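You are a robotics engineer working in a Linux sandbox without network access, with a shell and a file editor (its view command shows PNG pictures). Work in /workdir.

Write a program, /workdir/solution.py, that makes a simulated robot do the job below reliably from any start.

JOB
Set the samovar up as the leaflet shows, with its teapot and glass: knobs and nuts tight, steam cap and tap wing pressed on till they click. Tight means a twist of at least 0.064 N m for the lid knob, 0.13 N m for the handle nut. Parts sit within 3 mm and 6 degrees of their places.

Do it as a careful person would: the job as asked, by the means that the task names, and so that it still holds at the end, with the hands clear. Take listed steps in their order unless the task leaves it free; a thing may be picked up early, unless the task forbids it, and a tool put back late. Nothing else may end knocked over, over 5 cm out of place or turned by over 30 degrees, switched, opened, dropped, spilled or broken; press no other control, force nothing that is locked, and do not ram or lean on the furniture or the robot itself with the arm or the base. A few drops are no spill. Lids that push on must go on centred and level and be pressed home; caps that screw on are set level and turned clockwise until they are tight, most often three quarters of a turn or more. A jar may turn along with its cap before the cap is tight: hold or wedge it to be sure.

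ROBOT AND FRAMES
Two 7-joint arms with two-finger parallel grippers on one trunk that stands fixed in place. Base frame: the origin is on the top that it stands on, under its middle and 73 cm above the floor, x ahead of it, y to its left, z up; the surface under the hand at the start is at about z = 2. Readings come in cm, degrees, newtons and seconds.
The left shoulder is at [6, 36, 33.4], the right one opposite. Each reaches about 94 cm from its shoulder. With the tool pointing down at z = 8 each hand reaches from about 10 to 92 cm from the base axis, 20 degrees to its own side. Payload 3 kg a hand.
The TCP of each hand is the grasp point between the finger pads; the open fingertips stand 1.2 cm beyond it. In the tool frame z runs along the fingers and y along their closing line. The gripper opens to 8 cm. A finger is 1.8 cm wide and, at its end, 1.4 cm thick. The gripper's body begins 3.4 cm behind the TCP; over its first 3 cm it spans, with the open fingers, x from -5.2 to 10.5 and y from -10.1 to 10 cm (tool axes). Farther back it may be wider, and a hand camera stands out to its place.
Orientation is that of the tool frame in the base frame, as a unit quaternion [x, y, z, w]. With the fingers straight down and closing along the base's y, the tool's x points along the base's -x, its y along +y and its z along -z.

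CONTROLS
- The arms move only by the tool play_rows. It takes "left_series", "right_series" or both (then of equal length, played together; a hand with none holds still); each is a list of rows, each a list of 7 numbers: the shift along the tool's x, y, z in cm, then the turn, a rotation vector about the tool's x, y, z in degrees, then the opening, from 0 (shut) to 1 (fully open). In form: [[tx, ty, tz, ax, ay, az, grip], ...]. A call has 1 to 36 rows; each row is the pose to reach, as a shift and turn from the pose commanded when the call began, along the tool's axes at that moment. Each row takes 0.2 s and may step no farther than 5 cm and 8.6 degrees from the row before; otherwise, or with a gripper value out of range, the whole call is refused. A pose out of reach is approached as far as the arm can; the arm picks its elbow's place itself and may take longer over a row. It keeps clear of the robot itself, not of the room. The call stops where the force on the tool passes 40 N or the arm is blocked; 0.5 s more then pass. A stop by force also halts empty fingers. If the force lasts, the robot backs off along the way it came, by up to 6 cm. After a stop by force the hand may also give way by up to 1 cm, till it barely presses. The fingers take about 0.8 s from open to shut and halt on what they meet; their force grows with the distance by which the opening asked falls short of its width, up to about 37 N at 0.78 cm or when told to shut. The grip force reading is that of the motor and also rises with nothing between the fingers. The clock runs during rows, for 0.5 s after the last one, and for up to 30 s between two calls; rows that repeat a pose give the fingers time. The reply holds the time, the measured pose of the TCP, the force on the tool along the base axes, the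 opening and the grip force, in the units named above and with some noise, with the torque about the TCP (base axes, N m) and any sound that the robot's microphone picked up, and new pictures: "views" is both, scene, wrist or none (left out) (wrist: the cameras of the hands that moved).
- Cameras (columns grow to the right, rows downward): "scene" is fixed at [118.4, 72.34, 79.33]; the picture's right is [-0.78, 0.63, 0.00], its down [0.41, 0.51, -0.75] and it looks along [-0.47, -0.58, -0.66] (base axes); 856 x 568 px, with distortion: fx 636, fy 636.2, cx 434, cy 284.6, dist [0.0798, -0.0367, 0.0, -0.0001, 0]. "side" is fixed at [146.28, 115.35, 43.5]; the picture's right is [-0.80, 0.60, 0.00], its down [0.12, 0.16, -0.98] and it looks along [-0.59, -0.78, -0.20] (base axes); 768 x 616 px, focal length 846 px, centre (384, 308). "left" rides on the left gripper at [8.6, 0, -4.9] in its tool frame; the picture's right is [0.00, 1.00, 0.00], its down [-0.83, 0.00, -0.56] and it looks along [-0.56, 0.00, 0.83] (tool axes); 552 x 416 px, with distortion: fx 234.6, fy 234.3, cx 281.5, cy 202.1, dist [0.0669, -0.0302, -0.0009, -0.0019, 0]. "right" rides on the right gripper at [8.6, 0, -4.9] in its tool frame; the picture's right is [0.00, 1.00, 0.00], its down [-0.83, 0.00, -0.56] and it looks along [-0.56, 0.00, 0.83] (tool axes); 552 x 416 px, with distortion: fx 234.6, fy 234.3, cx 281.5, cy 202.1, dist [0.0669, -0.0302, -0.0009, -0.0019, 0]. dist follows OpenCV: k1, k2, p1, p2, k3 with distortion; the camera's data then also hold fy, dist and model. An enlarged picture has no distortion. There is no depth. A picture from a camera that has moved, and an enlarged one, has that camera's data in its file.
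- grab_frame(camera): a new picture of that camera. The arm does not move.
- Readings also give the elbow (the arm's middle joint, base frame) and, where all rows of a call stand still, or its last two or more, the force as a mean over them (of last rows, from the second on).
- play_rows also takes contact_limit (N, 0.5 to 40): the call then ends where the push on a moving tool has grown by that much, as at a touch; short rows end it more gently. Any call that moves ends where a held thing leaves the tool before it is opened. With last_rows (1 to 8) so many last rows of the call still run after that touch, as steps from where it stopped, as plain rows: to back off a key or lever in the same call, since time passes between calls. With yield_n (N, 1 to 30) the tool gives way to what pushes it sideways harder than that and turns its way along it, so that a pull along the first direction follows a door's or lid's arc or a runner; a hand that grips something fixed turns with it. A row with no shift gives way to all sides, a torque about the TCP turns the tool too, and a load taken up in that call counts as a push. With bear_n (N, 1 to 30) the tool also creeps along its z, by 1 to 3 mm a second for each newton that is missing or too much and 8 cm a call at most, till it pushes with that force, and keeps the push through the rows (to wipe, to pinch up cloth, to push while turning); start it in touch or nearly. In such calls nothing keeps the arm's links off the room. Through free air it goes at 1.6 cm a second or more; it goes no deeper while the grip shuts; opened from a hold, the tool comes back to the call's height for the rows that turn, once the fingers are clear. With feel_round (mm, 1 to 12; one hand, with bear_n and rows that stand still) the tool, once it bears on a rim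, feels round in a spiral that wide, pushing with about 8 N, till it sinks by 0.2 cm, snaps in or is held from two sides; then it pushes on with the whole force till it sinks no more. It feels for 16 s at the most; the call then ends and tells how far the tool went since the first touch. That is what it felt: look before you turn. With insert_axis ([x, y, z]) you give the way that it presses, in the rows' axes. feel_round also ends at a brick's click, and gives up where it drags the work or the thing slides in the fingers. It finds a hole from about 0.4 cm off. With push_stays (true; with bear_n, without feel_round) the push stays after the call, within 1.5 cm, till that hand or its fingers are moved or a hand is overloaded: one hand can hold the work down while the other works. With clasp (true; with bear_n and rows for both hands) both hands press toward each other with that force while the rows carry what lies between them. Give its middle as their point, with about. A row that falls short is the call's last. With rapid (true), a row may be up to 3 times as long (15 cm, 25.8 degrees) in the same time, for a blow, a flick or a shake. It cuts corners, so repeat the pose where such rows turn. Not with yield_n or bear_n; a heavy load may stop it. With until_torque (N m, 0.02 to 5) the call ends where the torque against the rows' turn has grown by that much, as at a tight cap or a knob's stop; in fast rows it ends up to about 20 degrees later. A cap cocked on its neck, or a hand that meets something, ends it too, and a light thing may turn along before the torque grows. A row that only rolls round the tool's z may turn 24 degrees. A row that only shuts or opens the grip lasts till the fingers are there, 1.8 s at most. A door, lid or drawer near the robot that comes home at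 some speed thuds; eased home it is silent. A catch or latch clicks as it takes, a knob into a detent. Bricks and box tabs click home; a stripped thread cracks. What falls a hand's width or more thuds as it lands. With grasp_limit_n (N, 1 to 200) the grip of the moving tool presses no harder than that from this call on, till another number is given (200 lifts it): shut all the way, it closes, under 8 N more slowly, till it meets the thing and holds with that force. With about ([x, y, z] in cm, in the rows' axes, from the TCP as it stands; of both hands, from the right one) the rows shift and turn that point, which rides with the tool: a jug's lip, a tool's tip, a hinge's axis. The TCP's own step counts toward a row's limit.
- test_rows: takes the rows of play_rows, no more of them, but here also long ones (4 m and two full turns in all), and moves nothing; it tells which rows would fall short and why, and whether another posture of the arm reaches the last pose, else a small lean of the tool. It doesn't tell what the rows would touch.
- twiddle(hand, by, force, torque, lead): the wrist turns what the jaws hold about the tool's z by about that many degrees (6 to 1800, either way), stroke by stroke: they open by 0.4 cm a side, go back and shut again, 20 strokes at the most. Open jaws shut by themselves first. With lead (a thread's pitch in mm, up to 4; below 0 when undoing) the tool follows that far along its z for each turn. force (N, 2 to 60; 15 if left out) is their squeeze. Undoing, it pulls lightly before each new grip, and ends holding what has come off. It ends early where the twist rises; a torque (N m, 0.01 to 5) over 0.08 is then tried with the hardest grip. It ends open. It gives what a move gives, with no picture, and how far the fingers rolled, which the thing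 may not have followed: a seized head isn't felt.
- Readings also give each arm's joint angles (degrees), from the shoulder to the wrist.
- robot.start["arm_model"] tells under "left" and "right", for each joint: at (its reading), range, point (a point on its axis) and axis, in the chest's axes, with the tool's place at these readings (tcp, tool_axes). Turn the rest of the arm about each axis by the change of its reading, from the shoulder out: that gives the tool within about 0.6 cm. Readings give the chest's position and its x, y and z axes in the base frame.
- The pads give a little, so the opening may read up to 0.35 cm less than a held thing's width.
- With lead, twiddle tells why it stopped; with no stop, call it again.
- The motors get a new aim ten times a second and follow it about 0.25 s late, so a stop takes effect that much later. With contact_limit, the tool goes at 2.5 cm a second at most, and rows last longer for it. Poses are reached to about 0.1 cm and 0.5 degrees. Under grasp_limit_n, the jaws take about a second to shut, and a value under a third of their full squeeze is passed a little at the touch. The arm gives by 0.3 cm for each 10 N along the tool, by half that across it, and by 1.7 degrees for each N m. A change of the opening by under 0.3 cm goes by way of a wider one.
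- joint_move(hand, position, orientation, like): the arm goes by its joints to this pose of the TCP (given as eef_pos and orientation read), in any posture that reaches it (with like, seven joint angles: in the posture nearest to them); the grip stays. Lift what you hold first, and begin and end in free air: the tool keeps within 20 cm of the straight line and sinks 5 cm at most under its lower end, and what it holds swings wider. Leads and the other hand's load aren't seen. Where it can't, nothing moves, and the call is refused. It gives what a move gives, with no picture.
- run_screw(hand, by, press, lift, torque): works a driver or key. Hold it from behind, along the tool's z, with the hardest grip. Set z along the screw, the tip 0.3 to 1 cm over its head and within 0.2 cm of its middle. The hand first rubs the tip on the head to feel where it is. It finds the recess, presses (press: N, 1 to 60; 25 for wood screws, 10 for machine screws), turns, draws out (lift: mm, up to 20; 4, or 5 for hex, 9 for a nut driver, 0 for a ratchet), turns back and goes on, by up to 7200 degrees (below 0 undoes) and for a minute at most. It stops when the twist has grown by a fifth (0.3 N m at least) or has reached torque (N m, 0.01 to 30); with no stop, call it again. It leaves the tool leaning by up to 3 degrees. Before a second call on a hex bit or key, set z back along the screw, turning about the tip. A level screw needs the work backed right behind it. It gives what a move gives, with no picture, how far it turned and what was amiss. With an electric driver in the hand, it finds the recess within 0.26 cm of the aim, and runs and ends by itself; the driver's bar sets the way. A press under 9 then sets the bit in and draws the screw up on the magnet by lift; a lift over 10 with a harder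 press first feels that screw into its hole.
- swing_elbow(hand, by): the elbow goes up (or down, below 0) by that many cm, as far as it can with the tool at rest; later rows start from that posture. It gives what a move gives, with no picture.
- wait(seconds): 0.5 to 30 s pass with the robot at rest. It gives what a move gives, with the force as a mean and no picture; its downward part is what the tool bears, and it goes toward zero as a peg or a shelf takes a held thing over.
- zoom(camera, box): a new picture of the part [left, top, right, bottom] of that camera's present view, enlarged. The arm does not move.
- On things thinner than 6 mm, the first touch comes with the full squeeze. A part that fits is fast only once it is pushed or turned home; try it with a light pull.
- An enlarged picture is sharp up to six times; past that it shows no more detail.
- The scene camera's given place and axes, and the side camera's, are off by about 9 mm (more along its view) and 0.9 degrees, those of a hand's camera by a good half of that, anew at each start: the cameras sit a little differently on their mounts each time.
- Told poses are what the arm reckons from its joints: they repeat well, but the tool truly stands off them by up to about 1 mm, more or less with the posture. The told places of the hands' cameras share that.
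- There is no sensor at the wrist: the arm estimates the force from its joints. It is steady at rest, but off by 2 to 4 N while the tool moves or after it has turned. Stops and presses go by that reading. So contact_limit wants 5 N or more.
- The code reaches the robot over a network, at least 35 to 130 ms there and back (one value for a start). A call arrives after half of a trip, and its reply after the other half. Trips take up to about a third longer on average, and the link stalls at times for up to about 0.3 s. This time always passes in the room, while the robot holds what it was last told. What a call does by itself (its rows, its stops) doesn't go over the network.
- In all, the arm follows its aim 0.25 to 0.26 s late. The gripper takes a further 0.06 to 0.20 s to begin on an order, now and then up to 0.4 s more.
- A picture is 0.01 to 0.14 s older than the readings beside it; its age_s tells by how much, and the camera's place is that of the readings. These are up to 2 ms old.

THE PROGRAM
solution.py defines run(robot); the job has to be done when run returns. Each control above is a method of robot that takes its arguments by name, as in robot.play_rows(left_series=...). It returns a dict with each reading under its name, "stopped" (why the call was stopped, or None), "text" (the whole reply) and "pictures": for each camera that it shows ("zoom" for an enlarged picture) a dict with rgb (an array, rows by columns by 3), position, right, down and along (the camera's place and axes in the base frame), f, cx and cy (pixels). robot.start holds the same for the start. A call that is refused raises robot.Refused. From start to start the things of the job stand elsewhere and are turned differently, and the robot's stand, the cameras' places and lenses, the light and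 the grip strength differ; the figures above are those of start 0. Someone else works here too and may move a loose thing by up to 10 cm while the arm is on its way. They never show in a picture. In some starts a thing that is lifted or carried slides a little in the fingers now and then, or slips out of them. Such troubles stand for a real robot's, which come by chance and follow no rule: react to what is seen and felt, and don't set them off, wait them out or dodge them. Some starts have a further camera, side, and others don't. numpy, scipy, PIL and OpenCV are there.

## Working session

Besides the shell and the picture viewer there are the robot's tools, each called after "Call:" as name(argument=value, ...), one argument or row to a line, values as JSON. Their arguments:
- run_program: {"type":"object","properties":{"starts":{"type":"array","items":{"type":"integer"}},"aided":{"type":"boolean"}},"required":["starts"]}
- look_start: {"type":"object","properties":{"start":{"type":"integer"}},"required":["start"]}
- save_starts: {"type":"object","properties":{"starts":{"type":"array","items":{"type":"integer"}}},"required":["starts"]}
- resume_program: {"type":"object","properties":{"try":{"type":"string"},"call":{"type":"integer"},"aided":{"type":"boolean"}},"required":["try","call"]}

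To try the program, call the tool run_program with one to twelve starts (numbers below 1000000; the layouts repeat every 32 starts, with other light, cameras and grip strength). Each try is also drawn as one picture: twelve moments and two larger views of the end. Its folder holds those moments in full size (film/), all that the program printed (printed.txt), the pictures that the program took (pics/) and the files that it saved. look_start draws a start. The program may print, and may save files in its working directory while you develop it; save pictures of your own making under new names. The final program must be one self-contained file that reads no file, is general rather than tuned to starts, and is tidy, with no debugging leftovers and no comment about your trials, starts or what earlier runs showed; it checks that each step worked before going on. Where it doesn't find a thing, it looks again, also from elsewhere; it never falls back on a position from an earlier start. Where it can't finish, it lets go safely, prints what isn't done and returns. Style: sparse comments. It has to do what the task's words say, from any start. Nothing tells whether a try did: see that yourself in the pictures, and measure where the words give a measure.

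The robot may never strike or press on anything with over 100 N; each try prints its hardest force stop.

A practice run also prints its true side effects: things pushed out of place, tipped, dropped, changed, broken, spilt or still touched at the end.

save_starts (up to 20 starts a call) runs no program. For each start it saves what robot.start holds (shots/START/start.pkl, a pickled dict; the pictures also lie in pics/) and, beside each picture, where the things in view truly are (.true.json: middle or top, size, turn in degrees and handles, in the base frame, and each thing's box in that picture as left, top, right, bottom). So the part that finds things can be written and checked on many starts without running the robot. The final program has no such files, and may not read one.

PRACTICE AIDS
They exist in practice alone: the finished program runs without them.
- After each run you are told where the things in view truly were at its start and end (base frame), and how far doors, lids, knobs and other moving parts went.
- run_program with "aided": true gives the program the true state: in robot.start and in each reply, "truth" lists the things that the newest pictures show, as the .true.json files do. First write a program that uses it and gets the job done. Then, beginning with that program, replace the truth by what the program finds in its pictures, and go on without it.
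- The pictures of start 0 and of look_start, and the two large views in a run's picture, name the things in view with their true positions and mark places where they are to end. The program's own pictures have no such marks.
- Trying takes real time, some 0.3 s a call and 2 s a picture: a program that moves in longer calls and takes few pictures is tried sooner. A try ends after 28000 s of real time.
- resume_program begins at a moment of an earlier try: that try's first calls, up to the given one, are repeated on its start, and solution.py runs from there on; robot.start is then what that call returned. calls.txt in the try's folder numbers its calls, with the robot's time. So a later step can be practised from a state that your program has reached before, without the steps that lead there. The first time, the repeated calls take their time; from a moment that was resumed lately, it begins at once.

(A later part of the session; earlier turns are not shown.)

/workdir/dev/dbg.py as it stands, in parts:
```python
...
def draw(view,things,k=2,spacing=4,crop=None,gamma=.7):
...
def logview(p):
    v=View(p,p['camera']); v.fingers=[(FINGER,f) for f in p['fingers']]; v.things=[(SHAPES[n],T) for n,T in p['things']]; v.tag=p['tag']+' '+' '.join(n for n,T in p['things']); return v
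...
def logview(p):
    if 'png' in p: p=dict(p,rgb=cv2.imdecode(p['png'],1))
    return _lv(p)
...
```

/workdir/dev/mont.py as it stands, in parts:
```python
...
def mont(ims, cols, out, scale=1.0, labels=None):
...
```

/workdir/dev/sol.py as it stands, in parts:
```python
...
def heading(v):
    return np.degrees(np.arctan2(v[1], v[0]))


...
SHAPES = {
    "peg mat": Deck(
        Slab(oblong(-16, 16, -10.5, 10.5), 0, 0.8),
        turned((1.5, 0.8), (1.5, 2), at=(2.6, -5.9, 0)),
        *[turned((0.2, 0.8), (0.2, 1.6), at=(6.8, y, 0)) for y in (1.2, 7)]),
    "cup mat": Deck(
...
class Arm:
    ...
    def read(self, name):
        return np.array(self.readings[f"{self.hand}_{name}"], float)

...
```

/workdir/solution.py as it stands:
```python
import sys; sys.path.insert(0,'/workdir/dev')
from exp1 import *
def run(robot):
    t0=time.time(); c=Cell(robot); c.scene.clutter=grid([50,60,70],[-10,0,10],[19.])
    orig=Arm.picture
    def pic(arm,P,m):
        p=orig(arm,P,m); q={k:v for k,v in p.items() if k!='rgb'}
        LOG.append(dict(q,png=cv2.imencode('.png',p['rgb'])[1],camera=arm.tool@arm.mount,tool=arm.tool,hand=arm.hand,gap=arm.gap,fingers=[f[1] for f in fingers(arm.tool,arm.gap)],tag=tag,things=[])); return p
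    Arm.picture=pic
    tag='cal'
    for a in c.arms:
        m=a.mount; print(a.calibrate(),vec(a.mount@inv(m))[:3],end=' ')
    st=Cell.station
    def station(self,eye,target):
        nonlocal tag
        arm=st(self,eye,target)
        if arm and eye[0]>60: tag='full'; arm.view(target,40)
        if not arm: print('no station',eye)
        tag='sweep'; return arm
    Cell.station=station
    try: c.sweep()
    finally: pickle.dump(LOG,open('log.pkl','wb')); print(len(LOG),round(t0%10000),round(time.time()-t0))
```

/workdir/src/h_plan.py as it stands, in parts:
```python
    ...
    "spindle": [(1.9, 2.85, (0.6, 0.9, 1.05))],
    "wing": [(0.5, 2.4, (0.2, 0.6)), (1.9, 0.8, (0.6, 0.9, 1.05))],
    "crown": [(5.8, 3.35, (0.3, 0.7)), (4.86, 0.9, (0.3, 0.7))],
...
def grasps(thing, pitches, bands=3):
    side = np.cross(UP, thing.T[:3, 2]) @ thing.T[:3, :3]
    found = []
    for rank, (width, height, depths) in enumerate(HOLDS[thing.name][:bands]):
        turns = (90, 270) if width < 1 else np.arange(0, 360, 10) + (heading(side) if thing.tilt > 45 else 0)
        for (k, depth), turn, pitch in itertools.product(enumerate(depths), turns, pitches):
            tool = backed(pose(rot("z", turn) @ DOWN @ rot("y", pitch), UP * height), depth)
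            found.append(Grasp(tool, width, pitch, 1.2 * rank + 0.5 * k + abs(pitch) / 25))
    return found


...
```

```bash
cd /workdir; cat src/i_find.py; cat dev/build.py dev/hooks.py dev/dbg.py dev/p1.py dev/p2.py dev/d3.py dev/mont.py; ls dev/*.pkl; ls runs; ls shots | head -50
```

```text
# ---------------------------------------------------------------- finding things

BY_SIZE = [["body"], ["teapot", "lid", "tube"], ["crown", "potlid", "strainer", "holder", "glass"],
           ["grip", "wing", "spindle", "knob", "nut", "cap"]]
REDNESS, YELLOWNESS = np.float32([1, -2, 1]), np.float32([0, 1, -1])
TINTS = {**dict.fromkeys(SHAPES, (-0.1, 0.45)), **dict.fromkeys(["teapot", "potlid"], (-1.5, -0.15)),
         **dict.fromkeys(["body", "lid", "crown", "wing", "spindle", "nut"], (0.65, 2.5))}


def middle_value(stack):
    """The median along the first axis, leaving out NaN."""
    stack = np.sort(stack, 0)
    return np.take_along_axis(stack, np.isfinite(stack).sum(0, keepdims=True) // 2, 0)[0]


@functools.lru_cache(None)
def template(shape, solids, direction):
    P, D = shape.edges(shape.middle + 42 * unit(direction), shape.radius / 9, solids)
    some = np.linspace(0, len(P) - 1, min(len(P), 40)).astype(int)
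    return P[some] - shape.middle, D[some]


class EdgeMap:
    """How much better than by chance a view bears out an edge of each direction at each spot."""

    def __init__(self, view, point):
        self.view = view
        shrink = min(1.0, 11 / view.scale(point))
        gx, gy = gradients(cv2.resize(view.rgb, None, fx=shrink, fy=shrink, interpolation=cv2.INTER_AREA))
        a, b = dot(gx, gx) - dot(gy, gy), 2 * dot(gx, gy)
        slope, normal = np.sqrt(np.hypot(a, b)), np.arctan2(b, a) / 2
        v, u = np.indices(slope.shape, np.float32)
        beside = [cv2.remap(slope, u + s * np.cos(normal), v + s * np.sin(normal), cv2.INTER_LINEAR) for s in (1, -1)]
        grain = 0.002 + 2 * float(np.median(slope[::4, ::4]))
        ridge = np.where(slope >= np.maximum(*beside), np.maximum(slope - grain, 0) / (slope + 0.015), 0)
        layers = []
        for k in range(8):
            near = cv2.dilate(ridge * (np.abs(np.cos(normal - k * np.pi / 8)) > 0.945), np.ones((3, 3), np.uint8))
            near = cv2.resize(np.maximum(near, 0.6 * cv2.dilate(near, np.ones((3, 3), np.uint8))), None, fx=0.5, fy=0.5)
            layers.append(near - cv2.blur(near, (11, 11)))
        self.layers = (100 * np.stack(layers, -1)).astype(np.int8)
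        self.shrink, self.strong = shrink / 2, self.layers.max(-1) > 33
        self.open = np.pad(np.ones(np.array(self.layers.shape[:2]) - 2, np.uint8), 1)
        for shape, T in view.fingers:
            self.cover(shape, T)

    def cells(self, P, offsets=np.zeros((1, 3))):
        """The flat index of the cell that shows each point, moved by each offset."""
        view, (rows, columns) = self.view, self.open.shape
        lens = view.camera[:3, :3] @ np.c_[np.r_[np.eye(2) * view.f, [view.centre + 0.5]] * self.shrink, UP]
        u, v, w = (np.add.outer(a, b) for a, b in zip(np.float32(offsets @ lens).T, np.float32((P - view.eye) @ lens).T))
        return (v / w).clip(0, rows - 1).astype(np.int32) * columns + (u / w).clip(0, columns - 1).astype(np.int32)

    def cover(self, shape, T):
        """Takes a known thing out of the picture."""
        for solid, hull in zip(shape.solids, shape.hulls):
            outline = cv2.convexHull((self.view.project(apply(T, hull.points[hull.vertices])) * self.shrink).round().astype(np.int32))
            if solid is not getattr(shape, "sheet", None):
                cv2.fillConvexPoly(self.open, outline, 0)
            cv2.polylines(self.open, [outline], True, 0, 2)
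        self.layers *= self.open[..., None].view(np.int8)

    def busy(self, P):
        density = cv2.blur(self.strong * self.open * np.float32(1), (23, 23))
        cells = self.cells(P)[0]
        return (density.take(cells) > 0.07) * self.open.take(cells), self.open.take(cells)

    def agreement(self, shape, solids, R, middles):
        """For the shape's middle at each place: the evidence for its outline, and how much of that is in sight."""
        sums = np.zeros((2, len(middles)))
        inside = np.flatnonzero(self.view.shows(self.view.project(middles), -20))
        directions = np.round(4 * unit(self.view.eye - middles[inside]) @ R).astype(int)
        _, firsts, group = np.unique(directions @ [81, 9, 1], return_index=True, return_inverse=True)
        for k, first in enumerate(firsts):
            P, D = (A @ R.T for A in template(shape, solids, tuple(directions[first])))
            some = inside[group == k]
            run = self.view.project(middles[some[0]] + P + 0.01 * D) - self.view.project(middles[some[0]] + P)
            layer = np.round(np.arctan2(run[:, 0], -run[:, 1]) * 8 / np.pi).astype(np.int32) % 8
            cells = self.cells(middles[some], P)
            sums[:, some] = self.layers.take(cells * 8 + layer[:, None]).sum(0) / 100, self.open.take(cells).sum(0)
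        return sums / 40


def leanings(tilts, step, span=360):
    return [rot(level(turn), tilt) for tilt in tilts for turn in np.arange(0.0, span, step)]


class Finder:
    """Searches views of a part of the table for the things that the scene lacks."""

    def __init__(self, scene, views, low, high):
        self.scene, self.hints = scene, []
        self.spots = grid(np.arange(low[0], high[0], 0.35), np.arange(low[1], high[1], 0.35), [TABLE + 1.5])
        self.maps = [EdgeMap(v, v.eye + v.camera[:3, 2] * (TABLE - v.eye[2]) / min(v.camera[2, 2], -0.3)) for v in views]
        self.cover(scene.things)

    def cover(self, things):
        for edges, thing in itertools.product(self.maps, things):
            edges.cover(thing.shape, thing.T)
        busy, seen = np.sum([edges.busy(self.spots) for edges in self.maps], 0)
        self.busy = self.spots[busy > 0.55 * seen]

    def score(self, shape, solids, R, middles):
        evidence, seen = sum(edges.agreement(shape, solids, R, middles) for edges in self.maps)
        return evidence / (seen + 0.6)

    def resting(self, shape, R, spots):
        """The shape's middle where it would rest over each spot."""
        if isinstance(shape, Deck):
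            return spots * [1, 1, 0] + UP * TABLE + shape.middle
        P = (shape.cloud - shape.middle) @ R.T
        feet = P[np.unique((P @ (0.12 * level(np.arange(0, 360, 45.0)) - UP).T).argmax(0))]
        return np.c_[spots[:, :2], (self.scene.ground(spots[:, None] + feet) - feet[:, 2]).max(1)]

    def guesses(self, name, stage, spots, count):
        shape, found = SHAPES[name], []
        solids = shape.solids if name == "wing" else shape.core
        for R, spin in itertools.product(attitudes(name, stage), range(0, 180, 30 if name == "wing" else 180)):
            R = R @ rot("z", spin)
            middles = self.resting(shape, R, spots)
            scores = self.score(shape, solids, R, middles)
            for _ in range(min(count, len(scores))):
                i = scores.argmax()
                found.append((scores[i], R, middles[i]))
                scores[norm(middles - middles[i]) < 1.5] = -1
        kept = []
        for score, R, middle in sorted(found, key=lambda f: -f[0]):
            if len(kept) < count and not any(norm(middle - m) < 1.5 and angle(R[:, 2], S[:, 2]) < 40 for _, S, m in kept):
                kept.append((score, R, middle))
        return [self.weigh(Thing(name, pose(R, middle - R @ shape.middle))) for score, R, middle in kept if score > 0.05]

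    def spun(self, shape, T):
        turns = rot("z", np.arange(0, 360, min(6, 35 / shape.radius)))
        middle = apply(T, [shape.middle])
        return T @ pose(max(turns, key=lambda R: self.score(shape, shape.trim, T[:3, :3] @ R, middle)[0]))

    def showing(self, thing):
        """For each place that was looked from, the view that shows the most of the thing."""
        cloud, best = thing.cloud[::7], {}
        for share, view in sorted(((m.open.take(m.cells(cloud)).mean(), m.view) for m in self.maps), key=lambda s: s[0]):
            if share > 0.35:
                best[tuple(view.eye.round())] = view
        return list(best.values())

    def weigh(self, thing):
        """Fits a guess to the views and notes how credible it is."""
        shape = thing.shape
        if shape.trim:
            thing.T = self.spun(shape, thing.T)
        views = self.showing(thing)
        free = freedom([0.2, 0.2, 0], [0, 0, 1]) if thing.name == "body" else freedom(0.22, [6, 6, 4 * bool(shape.trim)], thing.T[:3, :3])
        thing.T, support = fit(alone(shape), thing.T, views, free, 0.7, self.scene.others())
        thing.credit = 0.0
        if support:
            tint = middle_value(np.concatenate([view.colours(thing.cloud) for view in views]) @ YELLOWNESS)
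            score = self.score(shape, shape.solids, thing.T[:3, :3], thing.middle[None])[0]
            thing.credit = support + score - abs(tint - np.clip(tint, *TINTS[thing.name]))
        return thing

    def second_thoughts(self, thing):
        """The most credible of all the ways that the thing could rest in about its place."""
        spots = self.spots[norm(self.spots[:, :2] - thing.middle[:2]) < 1.5]
        rivals = [g for stage in (1, 2) if thing.credit < 0.75 and thing.loose for g in self.guesses(thing.name, stage, spots, stage)]
        return max([thing, *rivals], key=lambda t: t.credit - 0.02 * (t is not thing))

    def search(self, names):
        """Adds to the scene those of the named things that it lacks and the views show."""
        guesses = []
        for stage, enough in enumerate((0.38,) if names == ["body"] else (0.6, 0.6, 0.47)):
            for name in filter(self.scene.lacks, names):
                count = 1 if name == "body" else self.scene.lacks(name) + 2 + stage
                guesses += self.guesses(name, stage, self.spots if SHAPES[name].radius > 7.5 else self.busy, count)
            found = []
            for thing in sorted(guesses, key=lambda t: -t.credit):
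                if thing.credit > enough and self.scene.lacks(thing.name) and not self.scene.taken(thing):
                    found.append(self.second_thoughts(thing))
                    self.scene.things.append(found[-1])
            if found:
                self.cover(found)
        self.hints += [t for t in guesses if self.scene.lacks(t.name) and t.credit > 0.25 and not self.scene.taken(t)]


def attitudes(name, stage):
    """The ways that a thing may rest: upright, then leaning, then lying or upside down."""
    step = 360 / np.ceil(7 * SHAPES[name].radius + 8)
    lying = leanings([90], step, 180 if name in REVERSIBLE else 360)
    return [[np.eye(3)], leanings([9], 60) + leanings([18], 36), lying * (name != "lid") + [DOWN] * (name not in REVERSIBLE)][stage]


def find_mats(views):
    P = grid(np.arange(40, 96, 0.25), np.arange(-64, 64, 0.25), [MAT]).reshape(224, 512, 3)
    red = middle_value([view.colours(P) @ REDNESS for view in views]) > 0.3
    _, labels, stats, _ = cv2.connectedComponentsWithStats(cv2.morphologyEx(np.uint8(red), cv2.MORPH_OPEN, np.ones((7, 7))))
    patches = [P[labels == k][:, :2] for k in np.argsort(-stats[1:, cv2.CC_STAT_AREA])[:2] + 1]
    for name, patch in zip(("peg mat", "cup mat"), sorted(patches, key=lambda p: p[:, 1].mean())):
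        centre, (a, b), turn = cv2.minAreaRect(np.float32(patch))
        T = pose(rot("z", wrap(2 * turn + 180 * (a < b)) / 2), (*centre, TABLE))
        yield Thing(name, fit(alone(SHAPES[name]), T, views, freedom([0.5, 0.4, 0], [0, 0, 1.5]), 1.2)[0])


def find_wall(views, mat):
    """The wall stands just beyond the table's right edge."""
    across = np.arange(-72, mat.T[1, 3] - 13, 0.25)
    P = grid(np.arange(66, 86, 0.5), across, [TABLE]).reshape(-1, len(across), 3)
    tint = middle_value(middle_value([view.colours(P) @ YELLOWNESS for view in views]))
    return across[np.nan_to_num(tint[2:] - tint[:-2]).argmax() + 1] - 1.2


def true_up(arms, views, scene):
    """Turns each camera about its TCP and shifts the mats and the body till all views of them agree."""
    for reach in (0.5, 0.25):
        matches = []
        for (i, thing), view in itertools.product(enumerate(scene.things), views):
            P, D = sight(view, thing.shape, thing.T, scene.others(thing), 7)
            if len(P) > 10:
                B = np.zeros((6, 2 + len(scene.things), 3))
                B[3:, arms.index(view.arm)] = 0.4 * view.tool[:3, :3]
                B[:, 2 + i] = freedom([0.3, 0.3, 0], [0, 0, 0.5])
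                B[:3, 2 + i, 2] = np.radians(0.5) * np.cross(UP, view.tool[:3, 3] - thing.middle)
                matches.append((Match(view, P, D, view.tool[:3, 3], reach), B.reshape(6, -1)))
        x = np.zeros(6 + 3 * len(scene.things))
        for width in np.geomspace(reach / 2, 0.06, 8):
            terms = [(B, *match.equations(B @ x, width)) for match, B in matches]
            x = np.linalg.solve(20 * np.eye(len(x)) + sum(B.T @ A @ B for B, A, _ in terms), sum(B.T @ b for B, _, b in terms))
        for arm, turn in zip(arms, x.reshape(-1, 3)):
            arm.mount = pose(rot(turn, -0.4 * norm(turn))) @ arm.mount
        for thing, (dx, dy, turn) in zip(scene.things, x.reshape(-1, 3)[2:]):
            thing.T = shifted(thing.T @ pose(rot("z", 0.5 * turn)), [0.3 * dx, 0.3 * dy, 0])
        for view in views:
            view.camera = view.tool @ view.arm.mount
import glob,re,sys
def raw(): return '\n\n'.join(open(f).read() for f in sorted(glob.glob('/workdir/src/*.py')))
def source(): return raw()+'\n\n'+open('/workdir/dev/hooks.py').read()
def final():
    s=raw().replace('        if not job.sweeps:  #DBG\n    ','')
    return ''.join(l for l in s.splitlines(True) if not l.rstrip().endswith('#DBG'))
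if __name__=='__main__':
    if sys.argv[1:]==['final']: open('/workdir/solution.py','w').write(final())
    else:
        open('/workdir/dev/frozen/sol.py','w').write(source())
        open('/workdir/solution.py','w').write("import sys; sys.path.insert(0,'/workdir/dev/frozen')\nfrom sol import *\nG.update(%s)\n"%','.join(sys.argv[1:]))
# debugging hooks, appended to the source in practice builds
import os,pickle,time,sys
np.set_printoptions(precision=2,suppress=True,linewidth=200); cv2.setNumThreads(1)
G=dict(calls=0,views=0,clock=0,job=None,quiet=False,stop=None,resume=None)
def vec(T): return np.r_[T[:3,3],rotvec(T[:3,:3])]
def _f(a): return '%.2f'%a if isinstance(a,float) else '['+' '.join('%.2f'%x for x in a)+']' if isinstance(a,np.ndarray) else str(a)
def note(*a,views=(),things=()):
    if G['quiet']: return
    open('log.txt','a').write('%d|%d '%(G['calls'],G['clock'])+' '.join(map(_f,a))+(' v%s'%','.join(str(v.index) for v in views) if views else '')+'\n')
    for v in views: pickle.dump(('things',v.index,[(t.name,t.T) for t in things]),open('views.pkl','ab'))
def dbg_view(v):
    v.index=G['views']; G['views']+=1; j=G['job']
    pickle.dump(('view',v.index,dict(png=cv2.imencode('.jpg',v.rgb,[1,97])[1],f=v.f,cx=v.centre[0]+.5,cy=v.centre[1]+.5,camera=v.camera,tool=v.tool,hand=v.arm.hand,fingers=[f[1] for f in v.fingers],tag=str(v.index),things=[],call=G['calls'],
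        scene=[(t.name,v.tool@v.arm.hold if t is v.arm.load else t.T) for t in j.scene.things])),open('views.pkl','ab'))
def dbg_call(arm,control,args,r):
    G['calls']+=1; G['clock']=r.get('clock',G['clock']); st=r.get('stopped')
    if r.get('heard') or (st and 'as much as was asked' not in st) or 'feel_round' in args or control=='joint_move':
        x=' '.join(l for l in r['text'].split('\n') if not l.startswith(('clock','left_','right_','chest','right joints','left joints','stops so')))
        note('  !',control,arm.tool[:3,3],x[:260] if 'feel_round' in args else '%s %s %s'%(r.get('heard'),st,r.get('fingers rolled','')))
def dbg_scene(job,old):
    note('SCENE',', '.join('%s %d (%.0f,%.0f)%s'%(t.name,100*t.credit,*t.middle[:2],' t%d'%t.tilt if t.tilt>1 else '') for t in job.scene.things if not getattr(t,'told',0)),'LACKS',[n for g in BY_SIZE for n in g if job.scene.lacks(n)],'cpu',time.process_time())
    for t in job.scene.things: t.told=1
def dbg_plan(p,final):
    note('PLAN',p.thing.name,'seat' if final else 'stage '+_f(p.goal[:3,3])+' t%d'%angle(p.goal[:3,2],UP),p.arm.hand,'cost',p.cost,'pitch',int(p.grasp.pitch),'w',p.grasp.width,'yaw',int(attitude(p.arm,p.thing.T@p.grasp.tool)[3]),int(attitude(p.arm,p.goal@p.grasp.tool)[3]),'cpu',int(time.process_time()))
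class _P(pickle.Pickler):
    def persistent_id(s,o): return 'robot' if o is G['robot'] else next((n for n in SHAPES if SHAPES[n] is o),None) if isinstance(o,Shape) else None
class _U(pickle.Unpickler):
    def persistent_load(s,n): return G['robot'] if n=='robot' else SHAPES[n]
    def find_class(s,m,n): return globals()[n] if m in('sol','dbg') else super().find_class(m,n)
def dbg_start(robot,job,left):
    G['robot']=robot
    if robot.start['clock']>0:
        job,n,G['calls']=_U(open(G['resume'],'rb')).load(); left=STEPS[-n:]
        for a in job.arms: a.readings.update(robot.start)
    G['job']=job; return job,left
def dbg_step(job,left):
    job.arms[0].call('wait',seconds=.5); k=len(STEPS)-len(left); note('==== STEP',k,left[0].name)
    _P(open('state%d.pkl'%k,'wb')).dump((job,len(left),G['calls']))
    if G['stop'] is not None and k>=G['stop'] or os.path.exists('STOP') or os.path.exists('/workdir/STOP'): raise SystemError('stop')
def dbg_end(job): note('END cpu',time.process_time())
_print=print
def print(*a,**k):
    if G['job']: note('PRINT',*a)
    _print(*a,**k)
import os; os.environ['OMP_NUM_THREADS']=os.environ['OPENBLAS_NUM_THREADS']='1'
import sys,pickle,glob,time; sys.path.insert(0,'/workdir/dev')
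import build; exec(compile(build.source(),'/workdir/dev/sol.py','exec')); open('/workdir/dev/sol.py','w').write(build.source())
from mont import mont
from truth import truth,start
np.set_printoptions(precision=3,suppress=True,linewidth=170)
def draw(view,things,k=2,spacing=4,crop=None,gamma=.7):
    im=cv2.resize((255*(view.rgb[...,::-1]/255.)**gamma).astype(np.uint8),None,fx=k,fy=k,interpolation=cv2.INTER_CUBIC)
    U=[]
    for m in things:
        P,D=sight(view,*m,[o for o in things if o is not m],spacing)
        uv=(view.project(P)+.5)*k-.5; U.append(uv)
        for u in uv: cv2.circle(im,(int(u[0]*16),int(u[1]*16)),10,(0,255,0),-1,cv2.LINE_AA,4)
    if crop is not None and len(U[0]):
        a=np.maximum(U[0].min(0)-crop,0).astype(int); b=(U[0].max(0)+crop).astype(int); im=im[a[1]:b[1],a[0]:b[0]]
    return im
def delta(v): return pose(Rotation.from_rotvec(v[3:],degrees=True).as_matrix(),v[:3])
def vec(T): return np.r_[T[:3,3],rotvec(T[:3,:3])]
def plane(v,O,ex,ez,xr,zr,ppc,grid=True):
    from prof import rect
    R=v.camera; p=dict(rgb=v.rgb,position=v.eye,right=R[:3,0],down=R[:3,1],along=R[:3,2],f=v.f,cx=v.centre[0],cy=v.centre[1])
    return rect(p,np.array(O,float),np.array(ex,float),np.array(ez,float),xr,zr,ppc,grid)
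def logview(p):
    v=View(p,p['camera']); v.fingers=[(FINGER,f) for f in p['fingers']]; v.things=[(SHAPES[n],T) for n,T in p['things']]; v.tag=p['tag']+' '+' '.join(n for n,T in p['things']); return v
def loadlog(run): return pickle.load(open(glob.glob('/workdir/runs/%03d_*/log.pkl'%int(run))[0],'rb'))
_lv=logview
def logview(p):
    if 'png' in p: p=dict(p,rgb=cv2.imdecode(p['png'],1))
    return _lv(p)
def survey(s): return pickle.load(open([f for f in sorted(glob.glob('/workdir/runs/*_start%d/log.pkl'%s)) if 14<=int(f.split('/')[-2][:3])<=18][-1],'rb'))
def bgr(v,g=.8): return (255*(v.rgb[...,::-1]/255.)**g).astype(np.uint8)
SV=[2,3,4,7,9,10,15,16,22,24,27,29]
def sweep_views(s,tags=('sweep',)): return [logview(p) for p in survey(s) if p['tag'] in tags]
cv2.setNumThreads(1)
NAMES={'fire tube':'tube','glass holder':'holder','handle grip':'grip','handle nut':'nut','lid knob':'knob','samovar body':'body','samovar crown':'crown','samovar lid':'lid','small teapot':'teapot','small teapot lid':'potlid','tap spindle':'spindle','tea strainer':'strainer','waisted tea glass':'glass'}
def true_near(s,t):
    m=apply(t.T,t.shape.middle+np.array([{'body':5,'holder':1.05}.get(t.name,0),0,0]))
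    q=min(truth(s%32),key=lambda q:norm(q['centre']-m)); return NAMES[q['name']],norm(q['centre']-m),q
def scene_of(s):
    S=Scene(); S.things=[Thing(*t) for t in pickle.load(open('/workdir/dev/scene%d.pkl'%s,'rb'))]; return S
G['quiet']=True
# mock planning over saved scenes
from dbg import *
class R:
    Refused=KeyError
for s in map(int,sys.argv[1:]):
    r=R(); r.start=start(s); J=Job(r); J.scene=scene_of(s); J.scene.wall=J.scene.things[0].T[1,3]-32.3; out=[]; T0=time.time()
    for step in STEPS:
        if not any(t.loose for t in J.scene.named(step.name)): out.append('NO '+step.name); continue
        for k in range(5):
            t0=time.time()
            try: p,final=J.choose(step)
            except Trouble as e: out.append('FAIL %s %s'%(step.name,[(t.middle.round(1),int(t.tilt)) for t in J.scene.named(step.name) if t.loose])); t=[t for t in J.scene.named(step.name) if t.loose][0]; t.T=J.seat(step)@pose(rot('z',step.facings[0])); t.fitted=True; break
            dt=time.time()-t0
            if not final or p.cost>5 or dt>3: out.append('%s%s %s%.1f p%d%s'%(p.thing.name,'' if final else ' STAGE(%d>%d)'%(p.thing.tilt,angle(p.goal[:3,2],UP)+.5),p.arm.hand[0],p.cost,p.grasp.pitch,' %ds'%dt if dt>3 else ''))
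            p.thing.T=shifted(p.goal,-UP*LET_GO[step.name]*final)
            if final: p.thing.fitted=True; break
            if p.thing.tilt<30: p.thing.turn(align(p.thing.T[:3,2],UP))
            J.scene.settle(p.thing)
        else: out.append('LOOP'); t=[t for t in J.scene.named(step.name) if t.loose][0]; t.T=J.seat(step)@pose(rot('z',step.facings[0])); t.fitted=True
    print(s,'%ds'%(time.time()-T0),'; '.join(out),flush=True)
from dbg import *
class R:
    Refused=KeyError
ims=[]
for s in map(int,sys.argv[1:]):
    r=R(); r.start=start(s); J=Job(r); J.scene=S=scene_of(s); J.scene.wall=J.scene.things[0].T[1,3]-32.3; V=None
    for t in S.things:
        if t.loose:
            p=J.staging_plan(t)
            if not p or p.cost>13:
                print(s,t.name,t.middle.round(1),t.T[:3,2].round(2),p and round(p.cost,1)); V=V or sweep_views(s)
                v=max([v for v in V if v.shows(v.project(t.middle),15)],key=lambda v:unit(v.eye-t.middle)[2])
                Q=grid(np.arange(-9,9,.08),np.arange(-9,9,.08),[0]).reshape(225,225,3)+t.middle
                im=np.clip(np.exp(np.nan_to_num(v.colours(Q))*.7)*5.5,0,255).astype(np.uint8)[...,::-1].copy(); cv2.putText(im,'%d %s'%(s,t.name),(3,14),0,.5,(0,255,255)); ims.append(im)
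mont(ims,6,'../v/a.png')
from dbg import *
class A: pass
for s in map(int,sys.argv[1:]):
    L=[p for p in survey(s) if p['tag']=='sweep']; V=[logview(p) for p in L]; arms=[A(),A()]
    for v,p in zip(V,L): v.tool,v.arm=p['tool'],arms[HANDS.index(p['hand'])]; v.arm.mount=v.arm.m0=inv(v.tool)@v.camera
    S=Scene(); t0=time.time(); S.things+=find_mats(V); S.wall=find_wall(V,S.things[0])
    F=Finder(S,V,(41,S.wall+2),(94,S.wall+120)); bad=[]
    for names in BY_SIZE:
        F.search(names)
        if names==['body']: t1=time.time(); true_up(arms,V,S)
    for t in S.things[3:]: S.settle(t)
    def d(t):
        n,e,q=true_near(s,t); ok=(n==t.name and e<.25 and abs(min(t.tilt,180-t.tilt)-min(q['tilt'],180-q['tilt']))<4) or (t.name in('cap','wing') and e>1.5)
        return '%s %d%s%s'%(t.name,100*t.credit,' t%d'%t.tilt if t.tilt>1 else '','' if ok else ' !!(%s %.1f t%d)'%(n,e,q['tilt']))
    print(s,'%ds'%(time.time()-t0),', '.join(d(t) for t in S.things[2:] if t.credit<.6 or '!' in d(t) or t.tilt>30),'MISSING',[n for g in BY_SIZE for n in g if S.lacks(n)],flush=True)
    pickle.dump([(t.name,t.T) for t in S.things],open('scene%d.pkl'%s,'wb'))
import sys, numpy as np, cv2
def mont(ims, cols, out, scale=1.0, labels=None):
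    ims=[cv2.imread(i) if isinstance(i,str) else i for i in ims]
    ims=[cv2.resize(i,None,fx=scale,fy=scale,interpolation=cv2.INTER_AREA if scale<1 else cv2.INTER_CUBIC) for i in ims]
    h=max(i.shape[0] for i in ims); w=max(i.shape[1] for i in ims)
    rows=(len(ims)+cols-1)//cols
    M=np.zeros((rows*h,cols*w,3),np.uint8)
    for k,i in enumerate(ims):
        if i.ndim==2: i=cv2.cvtColor(i,cv2.COLOR_GRAY2BGR)
        i=i.copy()
        if labels: cv2.putText(i,str(labels[k]),(3,14),0,0.5,(0,255,255),1)
        M[k//cols*h:k//cols*h+i.shape[0],k%cols*w:k%cols*w+i.shape[1]]=i
    cv2.imwrite(out,M)
if __name__=='__main__':
    mont(sys.argv[4:],int(sys.argv[2]),sys.argv[1],float(sys.argv[3]),[s.split('/')[-1][:-4] for s in sys.argv[4:]])
dev/b0.pkl
dev/he0.pkl
dev/mats.pkl
dev/scene10.pkl
dev/scene15.pkl
dev/scene16.pkl
dev/scene2.pkl
dev/scene22.pkl
dev/scene24.pkl
dev/scene27.pkl
dev/scene29.pkl
dev/scene3.pkl
dev/scene4.pkl
dev/scene7.pkl
dev/scene9.pkl
dev/state_a.pkl
dev/state_b.pkl
dev/state_c.pkl
dev/state_d.pkl
dev/state_e.pkl
dev/state_f.pkl
003_start6
004_start0
006_start0
007_start0
008_start0
009_start0
010_start0
011_start0
012_start0
013_start0
015_start10
015_start15
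015_start16
015_start2
015_start22
015_start24
015_start27
015_start29
015_start3
015_start4
015_start7
015_start9
0
1
10
1001
11
12
13
14
15
16
17
18
19
2
20
21
22
23
24
25
26
27
28
29
3
30
31
32
4
5
50002
6
7
8
9
```

View /workdir/start0/pics/000_scene.png

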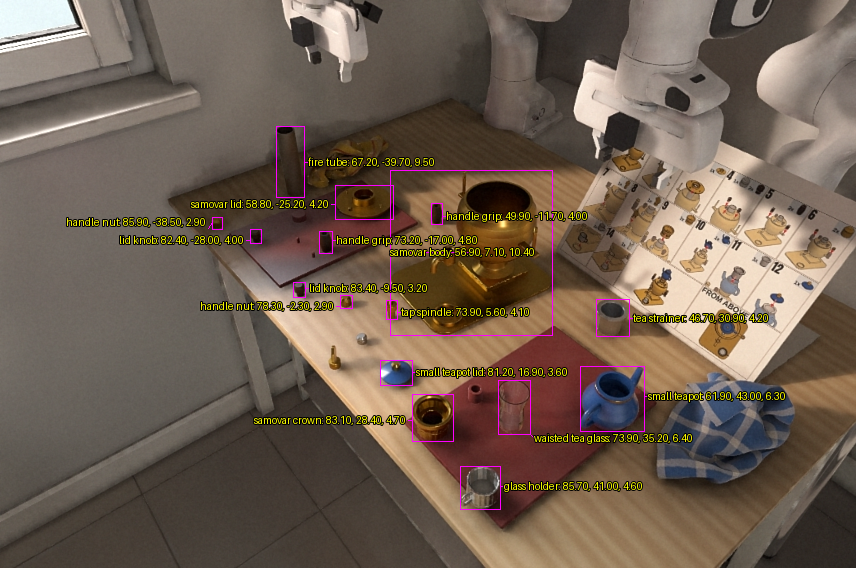

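```bash
cd /workdir; python - <<'E'
import re
p='src/h_plan.py'; s=open(p).read()
s=s.replace('''    "wing": [(0.5, 2.4, (0.2, 0.6)), (1.9, 0.8, (0.6, 0.9, 1.05))],''','''    "wing": [(3.1, 2.55, (0.2, 0.6)), (0.5, 2.4, (0.2, 0.6)), (1.9, 0.8, (0.6, 0.9, 1.05))],''')
s=s.replace('''        turns = (90, 270) if width < 1 else np.arange(0, 360, 10) + (heading(side) if thing.tilt > 45 else 0)
''','''        turns = np.arange(0, 360, 10) + (heading(side) if thing.tilt > 45 else 0)
        if thing.name == "wing" and rank < 2:
            turns = (90 * rank, 90 * rank + 180)
''')
open(p,'w').write(s)
E
cat > dev/lv.py <<'E'
# python lv.py RUN_DIR_GLOB i j k ... : montage of logged views with the fitted things drawn
from dbg import *
def load(d):
    V={}; f=open(d+'/views.pkl','rb')
    while True:
        try: k,i,x=pickle.load(f)
        except Exception: return V
        if k=='view': V[i]=x
        elif i in V: V[i]['things']+=x
def rundir(a): return sorted(glob.glob('/workdir/runs/'+('*_start%s'%a if a.isdigit() else a)))[-1]
if __name__=='__main__':
    args=[a for a in sys.argv[1:] if '=' not in a]; o=dict(a.split('=') for a in sys.argv[1:] if '=' in a)
    ims=[]; labels=[]
    for a in args:
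        if ':' in a: d,a=a.split(':'); V=load(rundir(d))
        for i in (range(int(a.split('-')[0]),int(a.split('-')[1])+1) if '-' in a else [int(a)]):
            v=logview(V[i]); things=[] if 'raw' in o else [(SHAPES[n],T) for n,T in V[i]['scene']] if 'scene' in o else v.things
            ims.append(draw(v,things,k=float(o.get('k',1)),spacing=7,gamma=float(o.get('g',.6)))); labels.append('%s:%d'%(d,i))
    mont(ims,int(o.get('c',min(len(ims),3))),'/workdir/v/a.png',float(o.get('s',.75)),labels)
E
cd dev; python p1.py 2 16; python build.py
```

```text
2 21s knob STAGE(92>6) r13.7 p60; nut STAGE(0>0) r2.0 p-7; nut STAGE(0>12) l10.2 p-30; spindle l4.5 p-18 3s
16 29s cap r3.2 p0 5s; knob r4.2 p0 3s; knob r5.3 p0; grip l2.8 p-12 3s; nut STAGE(88>90) r15.4 p-90; nut STAGE(89>12) l8.0 p52; spindle l3.2 p12 6s; holder STAGE(18>0) l4.3 p-30
```

Call:
run_program(
  starts=[0,23],
)

```text
start 0: the program crashed; ended at 807 s after 379 calls; force stops 0; side effects: none; picture: runs/016_start0/film.png
truly, at the start (base frame, cm): samovar body middle [56.9, 7.1, 10.4], turned 84.0 degrees; fire tube middle [67.2, -39.7, 9.5], turned 12.0 degrees; samovar lid middle [58.8, -25.2, 4.2], turned 107.0 degrees; handle grip middle [73.2, -17.0, 4.8], turned 94.0 degrees; handle grip middle [49.9, -11.7, 4.0], turned -42.0 degrees; samovar crown middle [83.1, 28.4, 4.7], turned -75.0 degrees; tap spindle middle [73.9, 5.6, 4.1], turned 99.0 degrees; small teapot middle [61.9, 43.0, 6.3], turned 2.0 degrees; tea strainer middle [46.7, 30.9, 4.2], turned -178.0 degrees; small teapot lid middle [81.2, 16.9, 3.6], turned -163.0 degrees; glass holder middle [85.7, 41.0, 4.6], turned 4.0 degrees; waisted tea glass middle [73.9, 35.2, 6.4], turned -166.0 degrees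; lid knob middle [83.4, -9.5, 3.2], turned -57.0 degrees; handle nut middle [85.9, -38.5, 2.9], turned 165.0 degrees; lid knob middle [82.4, -28.0, 4.0], turned 68.0 degrees; handle nut middle [78.3, -2.3, 2.9], turned -45.0 degrees
truly, at the end (base frame, cm): samovar body middle [56.9, 6.9, 10.4], turned 83.0 degrees; fire tube middle [51.9, 7.5, 15.3], turned 15.0 degrees; samovar lid middle [52.0, 7.4, 19.2], turned 83.0 degrees; handle grip middle [50.6, -2.6, 15.8], turned 26.0 degrees; handle grip middle [53.2, 17.5, 15.8], turned 67.0 degrees; samovar crown middle [83.1, 28.4, 4.7], turned -75.0 degrees; tap spindle middle [73.9, 5.6, 4.1], turned 99.0 degrees; small teapot middle [61.9, 43.0, 6.3], turned 2.0 degrees; tea strainer middle [46.7, 30.9, 4.2], turned -178.0 degrees; small teapot lid middle [81.2, 16.9, 3.6], turned -163.0 degrees; glass holder middle [85.7, 41.0, 4.6], turned 4.0 degrees; waisted tea glass middle [73.9, 35.2, 6.4], turned -166.0 degrees; lid knob middle [52.5, 12.0, 20.2], turned -55.0 degrees; handle nut middle [56.0, -15.6, 3.7], turned -161.0 degrees; lid knob middle [51.5, 2.8, 20.2], turned 131.0 degrees; handle nut middle [78.3, -2.3, 2.9], turned -45.0 degrees
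the fingers were held up on their way to the lid; looking again
the nut does not go onto the body; looking again
Stopped: the right arm was stopped: stopped in row 29 (right hand): the arm was blocked (forearm on something outside); the commanded pose is now the measured one. Not done: nut, nut, spindle, wing, crown, teapot, strainer, potlid, holder, glass.
Traceback (most recent call last):
  File "/workdir/dev/frozen/sol.py", line 1757, in run
    job.park(arm)
    ~~~~~~~~^^^^^
  File "/workdir/dev/frozen/sol.py", line 1334, in park
    self.travel(arm, rest)
    ~~~~~~~~~~~^^^^^^^^^^^
  File "/workdir/dev/frozen/sol.py", line 1329, in travel
    arm.reach(*route(arm, goal, self.scene.obstacles(arm.load)), step=3.5 if arm.load else 4.8)
    ~~~~~~~~~^^^^^^^^^^^^^^^^^^^^^^^^^^^^^^^^^^^^^^^^^^^^^^^^^^^^^^^^^^^^^^^^^^^^^^^^^^^^^^^^^^
  File "/workdir/dev/frozen/sol.py", line 666, in reach
    raise Trouble(f"the {self.hand} arm was stopped: {stop}")
sol.Trouble: the right arm was stopped: stopped in row 2 (right hand): the arm was blocked (forearm on something outside); the commanded pose is now the measured one

start 23: the program crashed; ended at 768 s after 349 calls; force stops 0; side effects: none; picture: runs/016_start23/film.png
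truly, at the start (base frame, cm): samovar body middle [67.0, 5.3, 10.4], turned 90.0 degrees; fire tube middle [82.6, -38.2, 9.5], turned -165.0 degrees; samovar lid middle [54.4, -20.3, 4.2], turned -119.0 degrees; handle grip middle [77.7, -9.2, 4.0], turned 49.0 degrees; handle grip middle [58.7, -32.1, 4.8], turned -175.0 degrees; samovar crown middle [48.0, 9.5, 3.9], turned 18.0 degrees; tap spindle middle [88.5, 29.2, 4.1], turned 176.0 degrees; small teapot middle [59.4, 35.9, 6.3], turned 60.0 degrees; tea strainer middle [86.0, 9.7, 4.2], turned 63.0 degrees; small teapot lid middle [85.3, 19.9, 3.6], turned 133.0 degrees; glass holder middle [77.2, 34.6, 4.6], turned 165.0 degrees; waisted tea glass middle [47.2, 25.1, 5.6], turned -67.0 degrees; lid knob middle [68.1, -13.3, 4.0], turned 27.0 degrees; handle nut middle [69.9, -39.9, 2.9], turned 29.0 degrees; lid knob middle [49.4, -9.3, 3.2], turned -7.0 degrees; handle nut middle [75.9, -39.5, 2.9], turned 90.0 degrees
truly, at the end (base frame, cm): samovar body middle [69.8, 6.0, 10.4], turned 103.0 degrees; fire tube middle [65.0, 4.9, 15.3], turned -156.0 degrees; samovar lid middle [64.9, 4.8, 19.2], turned 103.0 degrees; handle grip middle [62.6, 14.8, 15.8], turned 177.0 degrees; handle grip middle [67.3, -5.1, 15.8], turned 138.0 degrees; samovar crown middle [48.0, 9.5, 3.9], turned 18.0 degrees; tap spindle middle [88.5, 29.2, 4.1], turned 176.0 degrees; small teapot middle [59.4, 35.9, 6.3], turned 60.0 degrees; tea strainer middle [86.0, 9.7, 4.2], turned 63.0 degrees; small teapot lid middle [85.3, 19.9, 3.6], turned 133.0 degrees; glass holder middle [77.2, 34.6, 4.6], turned 165.0 degrees; waisted tea glass middle [47.2, 25.1, 5.6], turned -67.0 degrees; lid knob middle [65.9, 0.4, 20.2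], turned -30.0 degrees; handle nut middle [69.9, -39.9, 2.9], turned 29.0 degrees; lid knob middle [63.9, 9.3, 20.2], turned -36.0 degrees; handle nut middle [67.3, -5.1, 19.3], turned 85.0 degrees
the right arm was stopped: stopped in row 5 (right hand): the held thing left the tool; the commanded pose is now the measured one; looking again
the nut is not where it was; looking again
the nut is not where it was; looking again
Stopped: the right arm was stopped: stopped in row 11 (right hand): the arm was blocked; the commanded pose is now the measured one. Not done: nut, nut, spindle, wing, crown, teapot, strainer, potlid, holder, glass.
Traceback (most recent call last):
  File "/workdir/dev/frozen/sol.py", line 1757, in run
    job.park(arm)
    ~~~~~~~~^^^^^
  File "/workdir/dev/frozen/sol.py", line 1334, in park
    self.travel(arm, rest)
    ~~~~~~~~~~~^^^^^^^^^^^
  File "/workdir/dev/frozen/sol.py", line 1329, in travel
    arm.reach(*route(arm, goal, self.scene.obstacles(arm.load)), step=3.5 if arm.load else 4.8)
    ~~~~~~~~~^^^^^^^^^^^^^^^^^^^^^^^^^^^^^^^^^^^^^^^^^^^^^^^^^^^^^^^^^^^^^^^^^^^^^^^^^^^^^^^^^^
  File "/workdir/dev/frozen/sol.py", line 666, in reach
    raise Trouble(f"the {self.hand} arm was stopped: {stop}")
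sol.Trouble: the right arm was stopped: stopped in row 4 (right hand): the arm was blocked (forearm on something outside); the commanded pose is now the measured one
```

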